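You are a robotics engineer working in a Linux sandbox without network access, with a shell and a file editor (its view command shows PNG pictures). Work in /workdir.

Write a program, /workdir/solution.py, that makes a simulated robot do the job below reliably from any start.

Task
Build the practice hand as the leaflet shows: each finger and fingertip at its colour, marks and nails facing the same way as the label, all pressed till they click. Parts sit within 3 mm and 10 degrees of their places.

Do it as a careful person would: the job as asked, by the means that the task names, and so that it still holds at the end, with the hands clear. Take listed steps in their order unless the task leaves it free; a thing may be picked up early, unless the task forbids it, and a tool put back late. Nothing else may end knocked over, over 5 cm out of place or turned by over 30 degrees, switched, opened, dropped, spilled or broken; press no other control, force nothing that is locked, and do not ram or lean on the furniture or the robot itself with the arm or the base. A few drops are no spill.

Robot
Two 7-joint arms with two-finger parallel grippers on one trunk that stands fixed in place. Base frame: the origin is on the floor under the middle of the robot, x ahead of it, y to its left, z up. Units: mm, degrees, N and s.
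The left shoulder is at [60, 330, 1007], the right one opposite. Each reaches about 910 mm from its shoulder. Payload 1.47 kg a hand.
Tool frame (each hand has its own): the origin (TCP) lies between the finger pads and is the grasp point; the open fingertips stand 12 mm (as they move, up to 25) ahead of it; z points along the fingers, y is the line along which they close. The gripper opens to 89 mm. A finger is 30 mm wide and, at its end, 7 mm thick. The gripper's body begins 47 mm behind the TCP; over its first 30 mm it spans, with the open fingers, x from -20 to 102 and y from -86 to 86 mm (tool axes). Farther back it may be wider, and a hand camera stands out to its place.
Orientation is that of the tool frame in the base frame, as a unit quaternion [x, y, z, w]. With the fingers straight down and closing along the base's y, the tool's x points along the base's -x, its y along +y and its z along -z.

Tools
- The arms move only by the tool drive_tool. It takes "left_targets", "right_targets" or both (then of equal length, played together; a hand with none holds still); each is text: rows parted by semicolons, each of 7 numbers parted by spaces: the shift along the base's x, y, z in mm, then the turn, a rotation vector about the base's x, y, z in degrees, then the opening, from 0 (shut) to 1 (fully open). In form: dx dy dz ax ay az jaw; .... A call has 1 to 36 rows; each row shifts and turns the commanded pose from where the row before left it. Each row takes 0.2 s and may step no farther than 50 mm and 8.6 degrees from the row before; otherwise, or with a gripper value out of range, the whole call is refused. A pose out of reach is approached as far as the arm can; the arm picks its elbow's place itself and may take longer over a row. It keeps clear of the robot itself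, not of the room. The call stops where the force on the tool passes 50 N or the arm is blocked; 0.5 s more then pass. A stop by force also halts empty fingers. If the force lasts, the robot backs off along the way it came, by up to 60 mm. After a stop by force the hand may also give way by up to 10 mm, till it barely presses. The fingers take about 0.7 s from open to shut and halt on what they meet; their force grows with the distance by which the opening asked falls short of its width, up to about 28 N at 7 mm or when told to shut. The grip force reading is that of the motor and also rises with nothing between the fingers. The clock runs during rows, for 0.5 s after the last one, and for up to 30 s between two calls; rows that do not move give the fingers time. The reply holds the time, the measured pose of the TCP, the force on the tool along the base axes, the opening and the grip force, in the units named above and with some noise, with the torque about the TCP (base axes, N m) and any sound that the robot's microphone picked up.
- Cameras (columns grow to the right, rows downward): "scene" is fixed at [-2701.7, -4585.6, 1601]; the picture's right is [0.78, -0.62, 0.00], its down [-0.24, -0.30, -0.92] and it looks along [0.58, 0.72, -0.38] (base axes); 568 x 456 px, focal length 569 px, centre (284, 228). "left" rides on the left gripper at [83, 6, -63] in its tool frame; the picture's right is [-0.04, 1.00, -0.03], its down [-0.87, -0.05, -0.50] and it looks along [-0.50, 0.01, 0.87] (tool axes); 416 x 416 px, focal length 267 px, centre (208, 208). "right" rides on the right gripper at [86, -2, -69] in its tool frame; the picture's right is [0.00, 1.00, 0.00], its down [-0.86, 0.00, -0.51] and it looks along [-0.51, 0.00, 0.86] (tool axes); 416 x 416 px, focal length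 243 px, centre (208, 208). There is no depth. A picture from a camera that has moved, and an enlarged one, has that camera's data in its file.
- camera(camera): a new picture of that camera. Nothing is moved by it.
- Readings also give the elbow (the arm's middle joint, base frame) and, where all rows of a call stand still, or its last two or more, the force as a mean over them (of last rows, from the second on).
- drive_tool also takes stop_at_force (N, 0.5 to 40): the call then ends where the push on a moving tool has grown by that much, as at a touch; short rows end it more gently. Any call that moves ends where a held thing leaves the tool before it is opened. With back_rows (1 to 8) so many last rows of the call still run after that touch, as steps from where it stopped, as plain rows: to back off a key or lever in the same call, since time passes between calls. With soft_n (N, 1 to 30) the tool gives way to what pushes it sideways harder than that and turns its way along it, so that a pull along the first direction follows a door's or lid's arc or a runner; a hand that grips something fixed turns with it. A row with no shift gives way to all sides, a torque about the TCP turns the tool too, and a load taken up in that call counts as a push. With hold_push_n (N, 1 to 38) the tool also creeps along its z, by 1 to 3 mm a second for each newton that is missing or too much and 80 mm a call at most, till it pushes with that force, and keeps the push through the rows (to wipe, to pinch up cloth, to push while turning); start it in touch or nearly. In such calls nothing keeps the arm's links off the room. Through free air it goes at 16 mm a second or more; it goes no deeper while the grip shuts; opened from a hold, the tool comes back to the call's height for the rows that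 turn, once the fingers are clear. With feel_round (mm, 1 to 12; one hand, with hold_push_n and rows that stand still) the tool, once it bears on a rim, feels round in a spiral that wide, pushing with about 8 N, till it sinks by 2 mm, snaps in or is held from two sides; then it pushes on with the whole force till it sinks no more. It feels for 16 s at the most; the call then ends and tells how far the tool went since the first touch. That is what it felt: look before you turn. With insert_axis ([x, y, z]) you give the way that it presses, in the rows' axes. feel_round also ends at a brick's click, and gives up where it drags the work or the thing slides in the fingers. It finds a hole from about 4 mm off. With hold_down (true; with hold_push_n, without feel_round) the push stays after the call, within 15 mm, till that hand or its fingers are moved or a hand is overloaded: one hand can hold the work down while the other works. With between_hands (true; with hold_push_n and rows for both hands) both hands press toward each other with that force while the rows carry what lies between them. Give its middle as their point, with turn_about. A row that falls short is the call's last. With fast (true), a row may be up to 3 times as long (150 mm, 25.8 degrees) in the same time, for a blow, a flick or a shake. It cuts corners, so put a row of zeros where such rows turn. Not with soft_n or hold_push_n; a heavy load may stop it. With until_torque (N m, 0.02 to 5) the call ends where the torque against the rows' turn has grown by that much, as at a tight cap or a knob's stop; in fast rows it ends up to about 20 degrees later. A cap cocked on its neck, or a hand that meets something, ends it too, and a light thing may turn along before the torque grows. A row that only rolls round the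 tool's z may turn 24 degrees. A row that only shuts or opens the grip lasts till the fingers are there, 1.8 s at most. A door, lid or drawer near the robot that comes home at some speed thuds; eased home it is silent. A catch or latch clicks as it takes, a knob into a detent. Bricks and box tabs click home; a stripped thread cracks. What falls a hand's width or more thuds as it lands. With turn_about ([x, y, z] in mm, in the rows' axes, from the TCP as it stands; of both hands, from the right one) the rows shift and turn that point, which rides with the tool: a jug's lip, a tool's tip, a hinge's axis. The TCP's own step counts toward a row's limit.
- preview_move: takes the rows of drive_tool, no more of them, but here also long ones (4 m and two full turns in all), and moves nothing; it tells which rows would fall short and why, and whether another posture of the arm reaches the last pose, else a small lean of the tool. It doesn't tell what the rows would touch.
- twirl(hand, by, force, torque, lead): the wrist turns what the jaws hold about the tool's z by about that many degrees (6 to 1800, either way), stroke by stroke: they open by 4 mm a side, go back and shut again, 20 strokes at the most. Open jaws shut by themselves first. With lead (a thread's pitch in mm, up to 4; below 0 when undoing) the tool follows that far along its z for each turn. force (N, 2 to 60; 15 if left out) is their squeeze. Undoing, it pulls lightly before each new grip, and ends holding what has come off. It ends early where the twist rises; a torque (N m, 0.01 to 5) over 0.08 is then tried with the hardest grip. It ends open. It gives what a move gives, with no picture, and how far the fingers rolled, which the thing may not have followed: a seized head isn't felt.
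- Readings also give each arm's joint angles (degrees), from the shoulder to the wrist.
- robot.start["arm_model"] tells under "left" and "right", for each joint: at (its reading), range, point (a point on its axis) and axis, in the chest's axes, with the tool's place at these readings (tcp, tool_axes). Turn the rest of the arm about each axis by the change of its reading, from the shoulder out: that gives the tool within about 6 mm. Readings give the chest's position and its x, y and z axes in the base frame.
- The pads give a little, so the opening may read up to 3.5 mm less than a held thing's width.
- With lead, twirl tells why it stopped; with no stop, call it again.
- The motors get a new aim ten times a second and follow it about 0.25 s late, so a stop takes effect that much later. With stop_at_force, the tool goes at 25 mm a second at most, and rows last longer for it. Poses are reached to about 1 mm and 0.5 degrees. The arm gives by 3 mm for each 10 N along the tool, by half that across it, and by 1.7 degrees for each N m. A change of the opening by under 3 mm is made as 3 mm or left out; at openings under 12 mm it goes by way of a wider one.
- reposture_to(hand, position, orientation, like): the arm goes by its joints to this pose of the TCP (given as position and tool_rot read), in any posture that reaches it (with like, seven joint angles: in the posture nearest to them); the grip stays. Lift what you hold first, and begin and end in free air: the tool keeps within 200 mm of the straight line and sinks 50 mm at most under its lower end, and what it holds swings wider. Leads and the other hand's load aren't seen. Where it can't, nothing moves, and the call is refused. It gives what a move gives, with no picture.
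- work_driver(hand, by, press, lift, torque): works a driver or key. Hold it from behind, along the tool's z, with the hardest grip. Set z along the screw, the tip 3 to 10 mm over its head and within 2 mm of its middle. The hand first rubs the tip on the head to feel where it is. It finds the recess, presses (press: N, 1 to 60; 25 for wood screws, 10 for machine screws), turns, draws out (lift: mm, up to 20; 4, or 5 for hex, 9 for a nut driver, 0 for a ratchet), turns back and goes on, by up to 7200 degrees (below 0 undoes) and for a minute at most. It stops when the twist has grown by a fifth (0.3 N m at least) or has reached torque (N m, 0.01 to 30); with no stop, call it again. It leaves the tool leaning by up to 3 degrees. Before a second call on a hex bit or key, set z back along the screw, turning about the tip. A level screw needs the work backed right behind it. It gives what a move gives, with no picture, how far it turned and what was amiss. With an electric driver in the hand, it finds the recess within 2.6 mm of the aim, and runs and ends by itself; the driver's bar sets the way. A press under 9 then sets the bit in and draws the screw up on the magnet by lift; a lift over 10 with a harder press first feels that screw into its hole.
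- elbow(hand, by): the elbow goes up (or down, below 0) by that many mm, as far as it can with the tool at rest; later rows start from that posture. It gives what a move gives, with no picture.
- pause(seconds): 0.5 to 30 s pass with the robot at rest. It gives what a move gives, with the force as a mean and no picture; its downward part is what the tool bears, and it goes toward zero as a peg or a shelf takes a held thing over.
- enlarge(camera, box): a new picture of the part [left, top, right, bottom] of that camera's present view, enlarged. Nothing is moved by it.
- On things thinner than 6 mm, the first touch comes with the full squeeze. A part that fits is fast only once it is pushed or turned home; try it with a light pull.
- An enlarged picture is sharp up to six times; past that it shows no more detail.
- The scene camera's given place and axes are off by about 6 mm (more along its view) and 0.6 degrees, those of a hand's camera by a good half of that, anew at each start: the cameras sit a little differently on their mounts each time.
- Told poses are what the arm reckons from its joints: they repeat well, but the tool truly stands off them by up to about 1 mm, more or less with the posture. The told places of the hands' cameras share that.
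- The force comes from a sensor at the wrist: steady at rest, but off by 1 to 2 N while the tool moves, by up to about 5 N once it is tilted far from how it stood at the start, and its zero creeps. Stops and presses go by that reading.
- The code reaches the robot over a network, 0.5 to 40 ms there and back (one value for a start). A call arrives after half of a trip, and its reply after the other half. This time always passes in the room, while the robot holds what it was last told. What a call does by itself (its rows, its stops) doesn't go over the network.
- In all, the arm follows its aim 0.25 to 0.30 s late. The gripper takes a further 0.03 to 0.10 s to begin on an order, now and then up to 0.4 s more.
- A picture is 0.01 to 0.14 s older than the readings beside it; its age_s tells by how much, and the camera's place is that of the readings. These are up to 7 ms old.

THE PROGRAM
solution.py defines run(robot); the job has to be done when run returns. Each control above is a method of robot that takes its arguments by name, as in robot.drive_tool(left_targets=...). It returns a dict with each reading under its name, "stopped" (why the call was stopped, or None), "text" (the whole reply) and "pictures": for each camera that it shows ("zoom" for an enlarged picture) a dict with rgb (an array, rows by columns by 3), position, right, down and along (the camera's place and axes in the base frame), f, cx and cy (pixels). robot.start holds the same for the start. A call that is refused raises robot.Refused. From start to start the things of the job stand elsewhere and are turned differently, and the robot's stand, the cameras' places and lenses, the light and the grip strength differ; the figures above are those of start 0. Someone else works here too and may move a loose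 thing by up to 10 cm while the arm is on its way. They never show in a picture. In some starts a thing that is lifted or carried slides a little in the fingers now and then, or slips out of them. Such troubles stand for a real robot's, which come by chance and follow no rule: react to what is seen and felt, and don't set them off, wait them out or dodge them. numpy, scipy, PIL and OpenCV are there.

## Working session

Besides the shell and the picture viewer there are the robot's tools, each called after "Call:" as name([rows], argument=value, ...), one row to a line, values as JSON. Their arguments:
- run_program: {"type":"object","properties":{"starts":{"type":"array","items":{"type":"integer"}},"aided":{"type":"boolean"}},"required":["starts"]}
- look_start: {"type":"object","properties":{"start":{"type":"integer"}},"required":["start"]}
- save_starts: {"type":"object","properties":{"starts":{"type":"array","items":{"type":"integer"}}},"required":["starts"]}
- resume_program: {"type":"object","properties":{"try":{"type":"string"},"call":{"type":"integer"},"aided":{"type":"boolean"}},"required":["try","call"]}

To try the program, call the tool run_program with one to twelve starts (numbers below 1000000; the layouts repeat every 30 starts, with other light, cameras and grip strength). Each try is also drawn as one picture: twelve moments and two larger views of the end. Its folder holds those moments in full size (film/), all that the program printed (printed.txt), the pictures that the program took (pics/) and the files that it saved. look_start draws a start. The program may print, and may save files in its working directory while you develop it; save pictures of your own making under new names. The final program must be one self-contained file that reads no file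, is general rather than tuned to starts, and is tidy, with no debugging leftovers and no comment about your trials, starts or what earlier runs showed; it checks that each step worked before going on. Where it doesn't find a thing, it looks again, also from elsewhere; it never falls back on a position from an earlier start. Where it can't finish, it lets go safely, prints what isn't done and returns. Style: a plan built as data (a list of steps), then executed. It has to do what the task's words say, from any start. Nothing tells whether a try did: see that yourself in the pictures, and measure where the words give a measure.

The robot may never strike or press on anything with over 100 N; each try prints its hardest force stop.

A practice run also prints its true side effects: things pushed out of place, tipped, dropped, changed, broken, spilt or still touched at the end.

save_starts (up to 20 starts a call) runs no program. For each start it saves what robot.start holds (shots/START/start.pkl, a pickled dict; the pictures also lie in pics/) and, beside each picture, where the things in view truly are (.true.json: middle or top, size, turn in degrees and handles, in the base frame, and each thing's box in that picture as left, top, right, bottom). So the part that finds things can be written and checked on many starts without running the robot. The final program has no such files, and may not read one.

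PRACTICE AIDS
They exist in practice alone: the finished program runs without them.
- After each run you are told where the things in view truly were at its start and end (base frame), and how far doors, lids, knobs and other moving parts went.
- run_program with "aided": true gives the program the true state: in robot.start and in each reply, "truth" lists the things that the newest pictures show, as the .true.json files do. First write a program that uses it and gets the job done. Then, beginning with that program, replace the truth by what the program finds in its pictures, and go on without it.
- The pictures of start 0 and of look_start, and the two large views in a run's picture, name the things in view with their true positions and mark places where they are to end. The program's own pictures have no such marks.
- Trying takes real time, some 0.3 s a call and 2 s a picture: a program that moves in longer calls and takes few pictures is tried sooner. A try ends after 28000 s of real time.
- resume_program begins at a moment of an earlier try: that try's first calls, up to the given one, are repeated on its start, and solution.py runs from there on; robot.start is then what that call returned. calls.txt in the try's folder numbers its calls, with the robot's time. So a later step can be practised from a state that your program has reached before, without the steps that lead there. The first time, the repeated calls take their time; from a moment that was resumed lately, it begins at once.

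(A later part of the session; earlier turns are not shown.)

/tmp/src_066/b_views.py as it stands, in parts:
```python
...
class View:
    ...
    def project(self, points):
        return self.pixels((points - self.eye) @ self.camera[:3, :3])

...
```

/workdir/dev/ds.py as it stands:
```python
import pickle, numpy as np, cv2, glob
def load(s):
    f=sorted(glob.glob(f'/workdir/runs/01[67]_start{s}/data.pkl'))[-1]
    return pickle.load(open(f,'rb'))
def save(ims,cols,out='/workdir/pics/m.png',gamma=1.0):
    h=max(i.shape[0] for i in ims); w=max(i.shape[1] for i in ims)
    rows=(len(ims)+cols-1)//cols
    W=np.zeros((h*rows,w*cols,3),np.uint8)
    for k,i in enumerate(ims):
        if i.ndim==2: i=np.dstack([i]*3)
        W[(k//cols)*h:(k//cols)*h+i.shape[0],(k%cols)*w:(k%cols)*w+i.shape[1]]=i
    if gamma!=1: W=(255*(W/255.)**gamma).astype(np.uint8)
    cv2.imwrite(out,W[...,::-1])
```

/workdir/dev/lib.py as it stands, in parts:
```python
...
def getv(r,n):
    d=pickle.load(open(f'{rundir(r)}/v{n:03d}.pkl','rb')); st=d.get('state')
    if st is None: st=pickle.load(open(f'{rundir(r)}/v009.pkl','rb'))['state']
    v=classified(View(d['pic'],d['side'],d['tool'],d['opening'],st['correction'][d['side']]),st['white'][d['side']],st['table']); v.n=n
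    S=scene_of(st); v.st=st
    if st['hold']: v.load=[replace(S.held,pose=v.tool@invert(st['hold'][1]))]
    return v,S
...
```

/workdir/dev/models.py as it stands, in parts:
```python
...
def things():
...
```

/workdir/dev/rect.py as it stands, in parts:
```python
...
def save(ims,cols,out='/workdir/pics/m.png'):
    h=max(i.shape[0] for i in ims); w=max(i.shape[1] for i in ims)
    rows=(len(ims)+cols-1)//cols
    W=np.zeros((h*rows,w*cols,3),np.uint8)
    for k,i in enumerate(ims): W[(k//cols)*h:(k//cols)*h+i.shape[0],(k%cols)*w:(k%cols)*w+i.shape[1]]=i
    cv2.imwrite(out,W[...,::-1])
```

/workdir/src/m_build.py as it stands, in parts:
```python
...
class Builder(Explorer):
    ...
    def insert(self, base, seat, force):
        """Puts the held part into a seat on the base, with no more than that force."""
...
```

Call:
run_program(starts=[324,327,203,204,205,206,207,209,200,201,233,234], aided=true)

```text
start 324: the program ran to its end; ended at 1617 s after 658 calls; force stops 1, the hardest at 52 N; side effects: none; picture: runs/070_start324/film.png
truly, at the start (base frame, mm): practice hand stand middle [615.0, 125.0, 781.0], turned -99.0 degrees; plastic palm middle [568.0, 365.0, 780.0], turned 107.0 degrees; plastic thumb middle [757.0, -1.0, 767.0], turned -171.0 degrees; plastic index finger middle [673.0, -30.0, 800.0], turned -83.0 degrees; plastic long finger middle [697.0, -228.0, 805.0], turned -83.0 degrees; plastic ring finger middle [679.0, -79.0, 802.0], turned -87.0 degrees; plastic little finger middle [661.0, -139.0, 772.0], turned -3.0 degrees; red fingertip middle [634.0, -86.0, 772.0], turned -67.0 degrees; yellow fingertip middle [621.0, -146.0, 772.0], turned -39.0 degrees; teal fingertip middle [590.0, -12.0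, 781.0], turned 87.0 degrees; purple fingertip middle [611.0, -189.0, 781.0], turned -83.0 degrees; pink fingertip middle [633.0, -255.0, 772.0], turned 61.0 degrees; grey parts board middle [547.0, 321.0, 767.0], turned -90.0 degrees; pink parts board middle [645.0, -134.0, 767.0], turned -83.0 degrees
truly, at the end (base frame, mm): practice hand stand middle [612.0, 119.0, 781.0], turned -96.0 degrees; plastic palm middle [614.0, 135.0, 838.0], turned -96.0 degrees; plastic thumb middle [619.0, 186.0, 865.0], turned -93.0 degrees; plastic index finger middle [616.0, 153.0, 917.0], turned -96.0 degrees; plastic long finger middle [613.0, 130.0, 922.0], turned -97.0 degrees; plastic ring finger middle [611.0, 108.0, 919.0], turned -95.0 degrees; plastic little finger middle [609.0, 85.0, 912.0], turned -96.0 degrees; red fingertip middle [618.0, 186.0, 902.0], turned -96.0 degrees; yellow fingertip middle [615.0, 154.0, 962.0], turned -95.0 degrees; teal fingertip middle [613.0, 131.0, 971.0], turned -96.0 degrees; purple fingertip middle [611.0, 107.0, 966.0], turned -95.0 degrees; pink fingertip middle [609.0, 85.0, 951.0], turned -96.0 degrees; practice hand leaflet middle [503.0, 683.0, 890.0], turned -77.0 degrees; grey parts board middle [547.0, 321.0, 767.0], turned -90.0 degrees
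truly, parts that move: acetone pump slides from 0 (shut) to 8 (open) mm: -0 at the start, -0 to -0 on the way, -0 at the end
palm: it has shifted in the grip
pink finger: there was no room to take it
purple tip: the purple tip is no longer in the grip
All steps are done.
real 2223s cpu 325s 370MB

start 327: the program ran to its end; ended at 1330 s after 565 calls; force stops 0; side effects: none; picture: runs/070_start327/film.png
truly, at the start (base frame, mm): practice hand stand middle [680.0, 11.0, 786.0], turned -118.0 degrees; plastic palm middle [727.0, 150.0, 785.0], turned 180.0 degrees; plastic thumb middle [609.0, -358.0, 774.0], turned -29.0 degrees; plastic index finger middle [697.0, -110.0, 774.0], turned 82.0 degrees; plastic long finger middle [651.0, -302.0, 810.0], turned -85.0 degrees; plastic ring finger middle [637.0, -153.0, 807.0], turned -85.0 degrees; plastic little finger middle [670.0, -205.0, 777.0], turned 28.0 degrees; red fingertip middle [526.0, -228.0, 777.0], turned -105.0 degrees; yellow fingertip middle [568.0, -332.0, 786.0], turned 89.0 degrees; teal fingertip middle [608.0, -188.0, 777.0], turned 142.0 degrees; purple fingertip middle [573.0, -143.0, 777.0], turned -18.0 degrees; pink fingertip middle [520.0, -139.0, 777.0], turned -120.0 degrees; pink parts board middle [602.0, -206.0, 772.0], turned -85.0 degrees
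truly, at the end (base frame, mm): practice hand stand middle [650.0, 0.0, 786.0], turned -113.0 degrees; plastic palm middle [656.0, 15.0, 843.0], turned -113.0 degrees; plastic thumb middle [676.0, 62.0, 870.0], turned -115.0 degrees; plastic index finger middle [664.0, 32.0, 922.0], turned -112.0 degrees; plastic long finger middle [655.0, 11.0, 927.0], turned -116.0 degrees; plastic ring finger middle [646.0, -11.0, 924.0], turned -113.0 degrees; plastic little finger middle [637.0, -32.0, 917.0], turned -112.0 degrees; red fingertip middle [676.0, 62.0, 907.0], turned -115.0 degrees; yellow fingertip middle [664.0, 32.0, 967.0], turned -113.0 degrees; teal fingertip middle [654.0, 11.0, 975.0], turned -114.0 degrees; purple fingertip middle [645.0, -11.0, 971.0], turned -112.0 degrees; pink fingertip middle [636.0, -32.0, 955.0], turned -111.0 degrees
truly, parts that move: acetone pump slides from 0 (shut) to 8 (open) mm: -0 at the start, -0 to -0 on the way, -0 at the end
yellow finger: the yellow finger is no longer in the grip
purple tip: it has shifted in the grip
All steps are done.
real 1881s cpu 238s 296MB

start 203: the program ran to its end; ended at 1653 s after 717 calls; force stops 0; side effects: none; picture: runs/070_start203/film.png
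truly, at the start (base frame, mm): practice hand stand middle [709.0, 214.0, 791.0], turned 160.0 degrees; plastic palm middle [579.0, 471.0, 790.0], turned 155.0 degrees; plastic thumb middle [669.0, -77.0, 782.0], turned -47.0 degrees; plastic index finger middle [760.0, 59.0, 782.0], turned 176.0 degrees; plastic long finger middle [694.0, -126.0, 815.0], turned -99.0 degrees; plastic ring finger middle [719.0, 22.0, 812.0], turned -99.0 degrees; plastic little finger middle [676.0, 6.0, 782.0], turned 136.0 degrees; red fingertip middle [644.0, 16.0, 791.0], turned 85.0 degrees; yellow fingertip middle [574.0, -141.0, 782.0], turned -68.0 degrees; teal fingertip middle [590.0, 120.0, 776.0], turned 67.0 degrees; purple fingertip middle [608.0, 6.0, 782.0], turned 110.0 degrees; pink fingertip middle [633.0, -30.0, 782.0], turned 140.0 degrees; pink parts board middle [671.0, -21.0, 777.0], turned -99.0 degrees; grey parts board middle [618.0, 432.0, 777.0], turned -59.0 degrees
truly, at the end (base frame, mm): practice hand stand middle [670.0, 224.0, 791.0], turned 169.0 degrees; plastic palm middle [686.0, 221.0, 848.0], turned 169.0 degrees; plastic thumb middle [736.0, 211.0, 875.0], turned 169.0 degrees; plastic index finger middle [704.0, 217.0, 927.0], turned 170.0 degrees; plastic long finger middle [682.0, 221.0, 932.0], turned 169.0 degrees; plastic ring finger middle [659.0, 226.0, 929.0], turned 170.0 degrees; plastic little finger middle [637.0, 230.0, 922.0], turned 168.0 degrees; red fingertip middle [736.0, 211.0, 911.0], turned 169.0 degrees; yellow fingertip middle [705.0, 217.0, 972.0], turned 169.0 degrees; teal fingertip middle [682.0, 222.0, 981.0], turned 168.0 degrees; purple fingertip middle [660.0, 226.0, 976.0], turned 169.0 degrees;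 pink fingertip middle [637.0, 231.0, 960.0], turned 169.0 degrees
yellow finger: there was no room to take it
yellow finger: it would not go in
pink finger: there was no room to take it
All steps are done.
real 2288s cpu 288s 370MB

start 204: the program ran to its end; ended at 1359 s after 557 calls; force stops 0; side effects: none; picture: runs/070_start204/film.png
truly, at the start (base frame, mm): practice hand stand middle [615.0, 125.0, 781.0], turned -99.0 degrees; plastic palm middle [568.0, 365.0, 780.0], turned 107.0 degrees; plastic thumb middle [757.0, -1.0, 767.0], turned -171.0 degrees; plastic index finger middle [673.0, -30.0, 800.0], turned -83.0 degrees; plastic long finger middle [697.0, -228.0, 805.0], turned -83.0 degrees; plastic ring finger middle [679.0, -79.0, 802.0], turned -87.0 degrees; plastic little finger middle [661.0, -139.0, 772.0], turned -3.0 degrees; red fingertip middle [634.0, -86.0, 772.0], turned -67.0 degrees; yellow fingertip middle [621.0, -146.0, 772.0], turned -39.0 degrees; teal fingertip middle [590.0, -12.0, 781.0], turned 87.0 degrees; purple fingertip middle [611.0, -189.0, 781.0], turned -83.0 degrees; pink fingertip middle [633.0, -255.0, 772.0], turned 61.0 degrees; pink parts board middle [645.0, -134.0, 767.0], turned -83.0 degrees; grey parts board middle [547.0, 321.0, 767.0], turned -90.0 degrees
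truly, at the end (base frame, mm): practice hand stand middle [615.0, 125.0, 781.0], turned -99.0 degrees; plastic palm middle [617.0, 141.0, 838.0], turned -98.0 degrees; plastic thumb middle [624.0, 192.0, 865.0], turned -98.0 degrees; plastic index finger middle [620.0, 159.0, 917.0], turned -98.0 degrees; plastic long finger middle [617.0, 137.0, 922.0], turned -98.0 degrees; plastic ring finger middle [614.0, 114.0, 919.0], turned -97.0 degrees; plastic little finger middle [610.0, 91.0, 912.0], turned -97.0 degrees; red fingertip middle [624.0, 192.0, 902.0], turned -100.0 degrees; yellow fingertip middle [619.0, 160.0, 962.0], turned -98.0 degrees; teal fingertip middle [616.0, 137.0, 971.0], turned -98.0 degrees; purple fingertip middle [613.0, 114.0, 966.0], turned -98.0 degrees; pink fingertip middle [610.0, 91.0, 951.0], turned -98.0 degrees; practice hand leaflet middle [503.0, 683.0, 890.0], turned -77.0 degrees; grey parts board middle [542.0, 317.0, 767.0], turned -95.0 degrees
truly, parts that move: acetone pump slides from 0 (shut) to 8 (open) mm: -0 at the start, -0 to -0 on the way, -0 at the end
palm: it has shifted in the grip
pink finger: there was no room to take it
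yellow tip: it has shifted in the grip
purple tip: it has shifted in the grip
All steps are done.
real 1965s cpu 265s 349MB

start 205: the program ran to its end; ended at 1314 s after 575 calls; force stops 0; side effects: none; picture: runs/070_start205/film.png
truly, at the start (base frame, mm): practice hand stand middle [639.0, -20.0, 775.0], turned 177.0 degrees; plastic palm middle [660.0, 175.0, 814.0], turned -164.0 degrees; plastic thumb middle [612.0, -333.0, 767.0], turned 123.0 degrees; plastic index finger middle [645.0, -158.0, 767.0], turned -30.0 degrees; plastic long finger middle [646.0, -366.0, 799.0], turned -97.0 degrees; plastic ring finger middle [665.0, -217.0, 797.0], turned -97.0 degrees; plastic little finger middle [623.0, -256.0, 767.0], turned 179.0 degrees; red fingertip middle [527.0, -189.0, 759.0], turned 123.0 degrees; yellow fingertip middle [541.0, -335.0, 766.0], turned 8.0 degrees; teal fingertip middle [564.0, -164.0, 766.0], turned -53.0 degrees; purple fingertip middle [494.0, -257.0, 760.0], turned -41.0 degrees; pink fingertip middle [545.0, -233.0, 766.0], turned 174.0 degrees; grey parts board middle [624.0, 207.0, 761.0], turned -101.0 degrees; pink parts board middle [619.0, -261.0, 762.0], turned -97.0 degrees
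truly, at the end (base frame, mm): practice hand stand middle [608.0, -38.0, 775.0], turned 179.0 degrees; plastic palm middle [624.0, -39.0, 832.0], turned 179.0 degrees; plastic thumb middle [675.0, -40.0, 860.0], turned 179.0 degrees; plastic index finger middle [643.0, -39.0, 912.0], turned 178.0 degrees; plastic long finger middle [620.0, -39.0, 916.0], turned 180.0 degrees; plastic ring finger middle [597.0, -38.0, 914.0], turned 179.0 degrees; plastic little finger middle [574.0, -38.0, 906.0], turned 179.0 degrees; red fingertip middle [675.0, -40.0, 896.0], turned 177.0 degrees; yellow fingertip middle [643.0, -39.0, 956.0], turned 177.0 degrees; teal fingertip middle [620.0, -38.0, 965.0], turned 179.0 degrees; purple fingertip middle [597.0, -37.0, 960.0], turned 179.0 degrees; pink fingertip middle [574.0, -37.0, 945.0], turned 179.0 degrees
truly, parts that move: acetone pump slides from 0 (shut) to 8 (open) mm: -0 at the start, -0 to -0 on the way, -0 at the end
red tip: the red tip is no longer in the grip
All steps are done.
real 1921s cpu 250s 297MB

start 206: the program ran to its end; ended at 1210 s after 514 calls; force stops 0; side effects: none; picture: runs/070_start206/film.png
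truly, at the start (base frame, mm): practice hand stand middle [593.0, 259.0, 780.0], turned 53.0 degrees; plastic palm middle [491.0, 510.0, 780.0], turned 79.0 degrees; plastic thumb middle [667.0, -102.0, 766.0], turned -72.0 degrees; plastic index finger middle [629.0, 151.0, 800.0], turned -73.0 degrees; plastic long finger middle [692.0, -39.0, 804.0], turned -72.0 degrees; plastic ring finger middle [645.0, 103.0, 802.0], turned 101.0 degrees; plastic little finger middle [748.0, 70.0, 766.0], turned 156.0 degrees; red fingertip middle [582.0, 63.0, 781.0], turned 94.0 degrees; yellow fingertip middle [627.0, 29.0, 771.0], turned 27.0 degrees; teal fingertip middle [658.0, -61.0, 771.0], turned 150.0 degrees; purple fingertip middle [577.0, 9.0, 771.0], turned 97.0 degrees; pink fingertip middle [584.0, 103.0, 771.0], turned -173.0 degrees; grey parts board middle [507.0, 444.0, 766.0], turned -84.0 degrees; gel brush middle [730.0, 242.0, 762.0], turned -80.0 degrees; pink parts board middle [622.0, 44.0, 767.0], turned -72.0 degrees; gel brush middle [777.0, 217.0, 762.0], turned -76.0 degrees
truly, at the end (base frame, mm): practice hand stand middle [593.0, 259.0, 780.0], turned 50.0 degrees; plastic palm middle [582.0, 247.0, 837.0], turned 49.0 degrees; plastic thumb middle [549.0, 208.0, 865.0], turned 50.0 degrees; plastic index finger middle [570.0, 233.0, 917.0], turned 49.0 degrees; plastic long finger middle [585.0, 250.0, 922.0], turned 48.0 degrees; plastic ring finger middle [600.0, 267.0, 919.0], turned 49.0 degrees; plastic little finger middle [615.0, 285.0, 912.0], turned 46.0 degrees; red fingertip middle [549.0, 207.0, 901.0], turned 51.0 degrees; yellow fingertip middle [571.0, 232.0, 961.0], turned 50.0 degrees; teal fingertip middle [586.0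, 250.0, 970.0], turned 49.0 degrees; purple fingertip middle [601.0, 267.0, 965.0], turned 50.0 degrees; pink fingertip middle [616.0, 285.0, 950.0], turned 48.0 degrees; grey parts board middle [507.0, 444.0, 766.0], turned -84.0 degrees
truly, parts that move: acetone pump slides from 0 (shut) to 8 (open) mm: -0 at the start, -0 to -0 on the way, -0 at the end
All steps are done.
real 1815s cpu 244s 306MB

start 207: the program ran to its end; ended at 1415 s after 606 calls; force stops 0; side effects: none; picture: runs/070_start207/film.png
truly, at the start (base frame, mm): practice hand stand middle [680.0, 11.0, 786.0], turned -118.0 degrees; plastic palm middle [727.0, 150.0, 785.0], turned 180.0 degrees; plastic thumb middle [609.0, -358.0, 774.0], turned -29.0 degrees; plastic index finger middle [697.0, -110.0, 774.0], turned 82.0 degrees; plastic long finger middle [651.0, -302.0, 810.0], turned -85.0 degrees; plastic ring finger middle [637.0, -153.0, 807.0], turned -85.0 degrees; plastic little finger middle [670.0, -204.0, 777.0], turned 28.0 degrees; red fingertip middle [526.0, -228.0, 777.0], turned -105.0 degrees; yellow fingertip middle [569.0, -332.0, 786.0], turned 89.0 degrees; teal fingertip middle [608.0, -188.0, 777.0], turned 142.0 degrees; purple fingertip middle [573.0, -143.0, 777.0], turned -18.0 degrees; pink fingertip middle [520.0, -139.0, 777.0], turned -120.0 degrees; pink parts board middle [602.0, -206.0, 772.0], turned -85.0 degrees
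truly, at the end (base frame, mm): practice hand stand middle [648.0, 5.0, 786.0], turned -108.0 degrees; plastic palm middle [653.0, 20.0, 843.0], turned -108.0 degrees; plastic thumb middle [669.0, 69.0, 870.0], turned -110.0 degrees; plastic index finger middle [659.0, 38.0, 922.0], turned -109.0 degrees; plastic long finger middle [652.0, 16.0, 927.0], turned -110.0 degrees; plastic ring finger middle [644.0, -6.0, 924.0], turned -106.0 degrees; plastic little finger middle [637.0, -28.0, 917.0], turned -109.0 degrees; red fingertip middle [669.0, 69.0, 906.0], turned -108.0 degrees; yellow fingertip middle [659.0, 38.0, 967.0], turned -109.0 degrees; teal fingertip middle [651.0, 16.0, 975.0], turned -105.0 degrees; purple fingertip middle [644.0, -6.0, 970.0], turned -107.0 degrees; pink fingertip middle [637.0, -28.0, 955.0], turned -105.0 degrees
truly, parts that move: acetone pump slides from 0 (shut) to 8 (open) mm: -0 at the start, -0 to -0 on the way, -0 at the end
All steps are done.
real 2019s cpu 256s 304MB

start 209: the program ran to its end; ended at 1262 s after 543 calls; force stops 0; side effects: none; picture: runs/070_start209/film.png
truly, at the start (base frame, mm): practice hand stand middle [544.0, 158.0, 782.0], turned 104.0 degrees; plastic palm middle [559.0, 412.0, 782.0], turned 39.0 degrees; plastic thumb middle [738.0, -12.0, 768.0], turned -165.0 degrees; plastic index finger middle [602.0, 26.0, 774.0], turned -17.0 degrees; plastic long finger middle [647.0, -171.0, 806.0], turned -86.0 degrees; plastic ring finger middle [637.0, -21.0, 804.0], turned -86.0 degrees; plastic little finger middle [673.0, -73.0, 774.0], turned -172.0 degrees; red fingertip middle [540.0, -99.0, 773.0], turned 33.0 degrees; yellow fingertip middle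 [593.0, -186.0, 773.0], turned -53.0 degrees; teal fingertip middle [511.0, 11.0, 773.0], turned -81.0 degrees; purple fingertip middle [571.0, -137.0, 773.0], turned -150.0 degrees; pink fingertip middle [581.0, -100.0, 773.0], turned -30.0 degrees; pink parts board middle [601.0, -74.0, 769.0], turned -86.0 degrees; gel brush middle [734.0, 41.0, 764.0], turned -60.0 degrees; grey parts board middle [532.0, 367.0, 768.0], turned -92.0 degrees
truly, at the end (base frame, mm): practice hand stand middle [541.0, 158.0, 782.0], turned 104.0 degrees; plastic palm middle [544.0, 143.0, 839.0], turned 104.0 degrees; plastic thumb middle [557.0, 93.0, 867.0], turned 105.0 degrees; plastic index finger middle [549.0, 124.0, 919.0], turned 102.0 degrees; plastic long finger middle [543.0, 147.0, 923.0], turned 102.0 degrees; plastic ring finger middle [538.0, 169.0, 921.0], turned 104.0 degrees; plastic little finger middle [533.0, 191.0, 913.0], turned 105.0 degrees; red fingertip middle [557.0, 93.0, 903.0], turned 104.0 degrees; yellow fingertip middle [549.0, 124.0, 963.0], turned 103.0 degrees; teal fingertip middle [544.0, 147.0, 972.0], turned 102.0 degrees; purple fingertip middle [538.0, 169.0, 967.0], turned 104.0 degrees; pink fingertip middle [533.0, 191.0, 952.0], turned 103.0 degrees; grey parts board middle [532.0, 367.0, 768.0], turned -92.0 degrees; practice hand leaflet middle [463.0, 708.0, 892.0], turned -83.0 degrees
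All steps are done.
real 1867s cpu 235s 298MB

start 200: the program ran to its end; ended at 1431 s after 599 calls; force stops 0; side effects: none; picture: runs/070_start200/film.png
truly, at the start (base frame, mm): practice hand stand middle [599.0, 315.0, 783.0], turned 15.0 degrees; plastic palm middle [481.0, 566.0, 782.0], turned 39.0 degrees; plastic thumb middle [709.0, 57.0, 769.0], turned -68.0 degrees; plastic index finger middle [686.0, 169.0, 772.0], turned 69.0 degrees; plastic long finger middle [627.0, -2.0, 807.0], turned -80.0 degrees; plastic ring finger middle [623.0, 148.0, 804.0], turned -95.0 degrees; plastic little finger middle [624.0, 98.0, 797.0], turned 87.0 degrees; red fingertip middle [577.0, 144.0, 774.0], turned -64.0 degrees; yellow fingertip middle [590.0, -78.0, 768.0], turned -75.0 degrees; teal fingertip middle [584.0, 221.0, 774.0], turned 99.0 degrees; purple fingertip middle [585.0, 47.0, 774.0], turned 153.0 degrees; pink fingertip middle [572.0, 110.0, 774.0], turned -91.0 degrees; pink parts board middle [584.0, 97.0, 769.0], turned -89.0 degrees; grey parts board middle [514.0, 505.0, 769.0], turned -99.0 degrees; practice nail middle [682.0, 564.0, 771.0], turned -22.0 degrees; practice nail middle [716.0, 469.0, 771.0], turned -114.0 degrees
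truly, at the end (base frame, mm): practice hand stand middle [589.0, 315.0, 783.0], turned 8.0 degrees; plastic palm middle [573.0, 312.0, 840.0], turned 8.0 degrees; plastic thumb middle [522.0, 305.0, 868.0], turned 8.0 degrees; plastic index finger middle [554.0, 310.0, 920.0], turned 8.0 degrees; plastic long finger middle [577.0, 313.0, 924.0], turned 8.0 degrees; plastic ring finger middle [600.0, 316.0, 922.0], turned 8.0 degrees; plastic little finger middle [623.0, 319.0, 914.0], turned 7.0 degrees; red fingertip middle [522.0, 305.0, 904.0], turned 8.0 degrees; yellow fingertip middle [555.0, 309.0, 965.0], turned 9.0 degrees; teal fingertip middle [577.0, 313.0, 973.0], turned 9.0 degrees; purple fingertip middle [600.0, 315.0, 968.0], turned 7.0 degrees; pink fingertip middle [623.0, 319.0, 953.0], turned 8.0 degrees; grey parts board middle [514.0, 505.0, 769.0], turned -99.0 degrees
truly, parts that move: acetone pump slides from 0 (shut) to 8 (open) mm: -0 at the start, -0 to -0 on the way, -0 at the end
palm: there was no room to take it
yellow finger: it would not go in
yellow finger: the palm has moved
yellow finger: it has shifted in the grip
pink tip: it has shifted in the grip
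All steps are done.
real 2071s cpu 260s 302MB

start 201: the program ran to its end; ended at 1242 s after 523 calls; force stops 0; side effects: none; picture: runs/070_start201/film.png
truly, at the start (base frame, mm): practice hand stand middle [612.0, 41.0, 784.0], turned -82.0 degrees; plastic palm middle [609.0, 248.0, 781.0], turned 64.0 degrees; plastic thumb middle [606.0, -123.0, 775.0], turned -73.0 degrees; plastic index finger middle [690.0, -100.0, 803.0], turned 92.0 degrees; plastic long finger middle [670.0, -300.0, 807.0], turned -93.0 degrees; plastic ring finger middle [665.0, -155.0, 804.0], turned 91.0 degrees; plastic little finger middle [764.0, -248.0, 769.0], turned -32.0 degrees; red fingertip middle [655.0, -82.0, 775.0], turned -172.0 degrees; yellow fingertip middle [612.0, -363.0, 769.0], turned -45.0 degrees; teal fingertip middle [656.0, -246.0, 775.0], turned 110.0 degrees; purple fingertip middle [575.0, -169.0, 775.0], turned 176.0 degrees; pink fingertip middle [630.0, -155.0, 775.0], turned -153.0 degrees; grey parts board middle [723.0, 235.0, 770.0], turned -131.0 degrees
truly, at the end (base frame, mm): practice hand stand middle [613.0, 40.0, 784.0], turned -83.0 degrees; plastic palm middle [611.0, 56.0, 841.0], turned -83.0 degrees; plastic thumb middle [605.0, 107.0, 869.0], turned -83.0 degrees; plastic index finger middle [609.0, 75.0, 921.0], turned -84.0 degrees; plastic long finger middle [611.0, 52.0, 925.0], turned -85.0 degrees; plastic ring finger middle [614.0, 29.0, 923.0], turned -81.0 degrees; plastic little finger middle [617.0, 6.0, 915.0], turned -82.0 degrees; red fingertip middle [604.0, 107.0, 905.0], turned -81.0 degrees; yellow fingertip middle [608.0, 75.0, 965.0], turned -83.0 degrees; teal fingertip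 middle [611.0, 51.0, 974.0], turned -83.0 degrees; purple fingertip middle [614.0, 28.0, 969.0], turned -82.0 degrees; pink fingertip middle [617.0, 6.0, 954.0], turned -82.0 degrees
All steps are done.
real 1845s cpu 249s 297MB

start 233: the program ran to its end; ended at 1808 s after 776 calls; force stops 0; side effects: none; picture: runs/070_start233/film.png
truly, at the start (base frame, mm): practice hand stand middle [709.0, 214.0, 791.0], turned 160.0 degrees; plastic palm middle [579.0, 471.0, 790.0], turned 155.0 degrees; plastic thumb middle [669.0, -78.0, 782.0], turned -47.0 degrees; plastic index finger middle [760.0, 58.0, 782.0], turned 176.0 degrees; plastic long finger middle [694.0, -127.0, 815.0], turned -99.0 degrees; plastic ring finger middle [719.0, 21.0, 812.0], turned -99.0 degrees; plastic little finger middle [676.0, 6.0, 782.0], turned 136.0 degrees; red fingertip middle [644.0, 15.0, 791.0], turned 85.0 degrees; yellow fingertip middle [574.0, -141.0, 782.0], turned -68.0 degrees; teal fingertip middle [590.0, 120.0, 776.0], turned 67.0 degrees; purple fingertip middle [608.0, 6.0, 782.0], turned 110.0 degrees; pink fingertip middle [633.0, -31.0, 782.0], turned 140.0 degrees; pink parts board middle [671.0, -21.0, 777.0], turned -99.0 degrees
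truly, at the end (base frame, mm): practice hand stand middle [673.0, 208.0, 791.0], turned 166.0 degrees; plastic palm middle [689.0, 204.0, 848.0], turned 166.0 degrees; plastic thumb middle [738.0, 192.0, 875.0], turned 167.0 degrees; plastic index finger middle [707.0, 199.0, 927.0], turned 166.0 degrees; plastic long finger middle [684.0, 205.0, 932.0], turned 163.0 degrees; plastic ring finger middle [662.0, 210.0, 929.0], turned 167.0 degrees; plastic little finger middle [640.0, 216.0, 922.0], turned 165.0 degrees; red fingertip middle [739.0, 192.0, 911.0], turned 168.0 degrees; yellow fingertip middle [707.0, 200.0, 971.0], turned 166.0 degrees; teal fingertip middle [685.0, 205.0, 981.0], turned 165.0 degrees; purple fingertip middle [662.0, 211.0, 975.0], turned 166.0 degrees; pink fingertip middle [640.0, 216.0, 961.0], turned 165.0 degrees
truly, parts that move: acetone pump slides from 0 (shut) to 8 (open) mm: -0 at the start, -0 to -0 on the way, -0 at the end
yellow finger: there was no room to take it
pink finger: there was no room to take it
All steps are done.
real 2428s cpu 312s 376MB

start 234: the program ran to its end; ended at 1634 s after 673 calls; force stops 0; side effects: none; picture: runs/070_start234/film.png
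truly, at the start (base frame, mm): practice hand stand middle [615.0, 125.0, 781.0], turned -99.0 degrees; plastic palm middle [568.0, 365.0, 780.0], turned 107.0 degrees; plastic thumb middle [757.0, -1.0, 767.0], turned -171.0 degrees; plastic index finger middle [672.0, -30.0, 800.0], turned -83.0 degrees; plastic long finger middle [697.0, -229.0, 805.0], turned -83.0 degrees; plastic ring finger middle [679.0, -80.0, 802.0], turned -87.0 degrees; plastic little finger middle [661.0, -139.0, 772.0], turned -3.0 degrees; red fingertip middle [634.0, -86.0, 772.0], turned -67.0 degrees; yellow fingertip middle [621.0, -147.0, 772.0], turned -39.0 degrees; teal fingertip middle [590.0, -12.0, 781.0], turned 87.0 degrees; purple fingertip middle [611.0, -189.0, 781.0], turned -83.0 degrees; pink fingertip middle [633.0, -255.0, 772.0], turned 61.0 degrees; grey parts board middle [547.0, 321.0, 767.0], turned -90.0 degrees; practice nail middle [742.0, 416.0, 769.0], turned -33.0 degrees; practice nail middle [800.0, 317.0, 769.0], turned -124.0 degrees; gel brush middle [765.0, 64.0, 762.0], turned -83.0 degrees
truly, at the end (base frame, mm): practice hand stand middle [616.0, 126.0, 781.0], turned -97.0 degrees; plastic palm middle [618.0, 142.0, 838.0], turned -97.0 degrees; plastic thumb middle [624.0, 192.0, 865.0], turned -101.0 degrees; plastic index finger middle [620.0, 160.0, 917.0], turned -97.0 degrees; plastic long finger middle [617.0, 137.0, 922.0], turned -97.0 degrees; plastic ring finger middle [614.0, 115.0, 919.0], turned -97.0 degrees; plastic little finger middle [612.0, 92.0, 912.0], turned -97.0 degrees; red fingertip middle [624.0, 192.0, 902.0], turned -102.0 degrees; yellow fingertip middle [620.0, 160.0, 962.0], turned -98.0 degrees; teal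 fingertip middle [617.0, 138.0, 971.0], turned -97.0 degrees; purple fingertip middle [614.0, 114.0, 966.0], turned -97.0 degrees; pink fingertip middle [611.0, 92.0, 951.0], turned -97.0 degrees; practice hand leaflet middle [504.0, 683.0, 890.0], turned -77.0 degrees; grey parts board middle [547.0, 321.0, 767.0], turned -90.0 degrees
truly, parts that move: acetone pump slides from 0 (shut) to 8 (open) mm: -0 at the start, -0 to -0 on the way, -0 at the end
palm: it has shifted in the grip
teal finger: the teal finger is no longer in the grip
red finger: the grip missed it
pink finger: there was no room to take it
purple tip: the purple tip is no longer in the grip
All steps are done.
real 2229s cpu 297s 351MB
```

```bash
cd /workdir; grep -n -B12 -A5 "its limit\|blocked" runs/070_start324/log.txt | grep -v REPOST | sed 's/  */ /g' | cut -c1-190 | head -40
```

```text
189- 669 c264 PUSHED pink finger [-13.9 8. 0. ] [-1. 2.1 -0.1]
190- 669 c264 SETBACK there was no room to take it
191- 689 c273 see v69 rack 0.70 d[-0.2 -0.1 -0. ] r[ 0. -0. 0.1] err[ 0 0 -1]
192- 689 c273 see v69 purple finger 0.69 d[ 0.1 -0.2 0.5] r[ 0.2 -0.2 1. ] err[-1 -1 0]
193- 689 c273 see v69 pink finger 0.70 d[-0.3 -0.1 -0. ] r[0.2 0.1 0. ] err[ 0 0 -1]
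194- 689 c273 see v69 red tip 0.76 d[0.5 0.1 0.2] r[ 0. -0.1 0.1] err[ 0 0 -1]
195- 689 c273 see v69 yellow tip 0.76 d[ 0.5 0. -0.2] r[-0.1 -0. 0.6] err[ 0 -1 -1]
196- 689 c273 see v69 purple tip 0.51 d[ 0. -0. 0.2] r[ 0. -0. -1.7] err[ 0 -1 -1]
197- 689 c273 HUNT pink finger [ 660.1 -136.7 771.3]
198- 706 c279 see v72 pink finger 0.74 d[ 0.4 0.3 -0. ] r[ 0.2 -0.4 -1.8] err[0 0 0]
199- 733 c280 jaw 0 -> 0.0 F [-0.2 0. -0.4]
200- 740 c282 feel None {'beyond': 0} off [ 0.1 -0.3 0.3] F [-0.7 -0.1 -0.1]
201: 740 c283 STOP 22 stopped in row 18 (right hand): the force on the tool passed its limit at 52 N (the readings are from after the stop); the commanded pose is now the m
202- 748 c285 HUNT pink finger [ 648.9 -115.7 771.6]
203- 750 c286 jaw 89 -> 88.4 F [-0.7 0.1 -0.4]
204- 760 c292 see v75 pink finger 0.74 d[ 2.6 -9. 0.1] r[-12.6 -3.3 0.7] err[0 0 0]
205- 760 c292 PUSHED pink finger [-20. 34.6 0. ] [-5.6 20.9 0.2]
206- 760 c292 SETBACK there was no room to take it
```

```bash
cd /workdir && grep -h "PUSHED\|STOP 22" runs/070_start{324,204,234}/log.txt | sed 's/stopped in row//; s/(the read.*//; s/; the comm.*//; s/  */ /g' | cut -c1-130; grep "^28[1-5] " runs/070_start324/trace.txt | sed 's/  */ /g'; export OMP_NUM_THREADS=1; python3 - <<'E'
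import sys; sys.path.insert(0,'dev')
from lib import *
ims=[]
for n in (70,71,73,74):
    v,S=getv('070_start324',n); c=v.project(S.things['pink finger'].middle).astype(int).clip(80,336)
    ims.append(cv2.resize(v.rgb[c[1]-80:c[1]+80,c[0]-80:c[0]+80],(280,280)))
save(ims,4)
E
```

```text
 669 c264 PUSHED pink finger [-13.9 8. 0. ] [-1. 2.1 -0.1]
 740 c283 STOP 22 18 (right hand): the force on the tool passed its limit at 52 N 
 760 c292 PUSHED pink finger [-20. 34.6 0. ] [-5.6 20.9 0.2]
 684 c265 PUSHED pink finger [-18. 21.4 0. ] [-14.3 16.7 0.5]
 914 c362 PUSHED pink finger [-12.9 -15.3 0. ] [-2.9 -7.4 0.4]
281 drive right [682.6, -173.9, 837.1] [ 8 41 8 80 -6 59 -13] [-0.6, 0.0, -0.3] 0.0
282 drive right [682.4, -173.6, 802.2] [ 8 44 8 81 -6 55 -12] [-0.7, -0.1, -0.1] 0.0
283 drive right [663.3, -138.5, 803.3] [11 42 8 84 -6 54 -9] [-1.2, -0.4, -0.5] 0.0
284 drive right [672.9, -155.1, 803.8] [ 10 43 8 82 -6 55 -10] [-0.5, 0.0, -0.1] 0.0
285 drive right [673.2, -155.8, 833.7] [ 10 40 8 82 -6 58 -11] [-0.6, -0.2, -0.4] 0.0
```

View /workdir/pics/m.png

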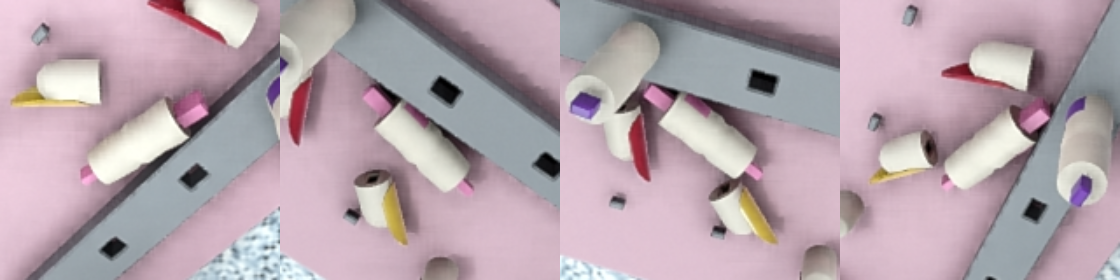

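```bash
cd /workdir && cat src/*.py > solution.py && python3 dev/lint.py solution.py; rm -rf /tmp/src_071; cp -r src /tmp/src_071; grep -n "open(\|pickle\|truth\|DEV\|import os" solution.py; md5sum solution.py
```

```text
unused def run
2398 lines 124825 bytes {120: 62, 130: 5, 135: 3, 140: 0}
no doc: ['__init__', 'worth']
0307910bc49ff562b5c3980ed15f321e  solution.py
```

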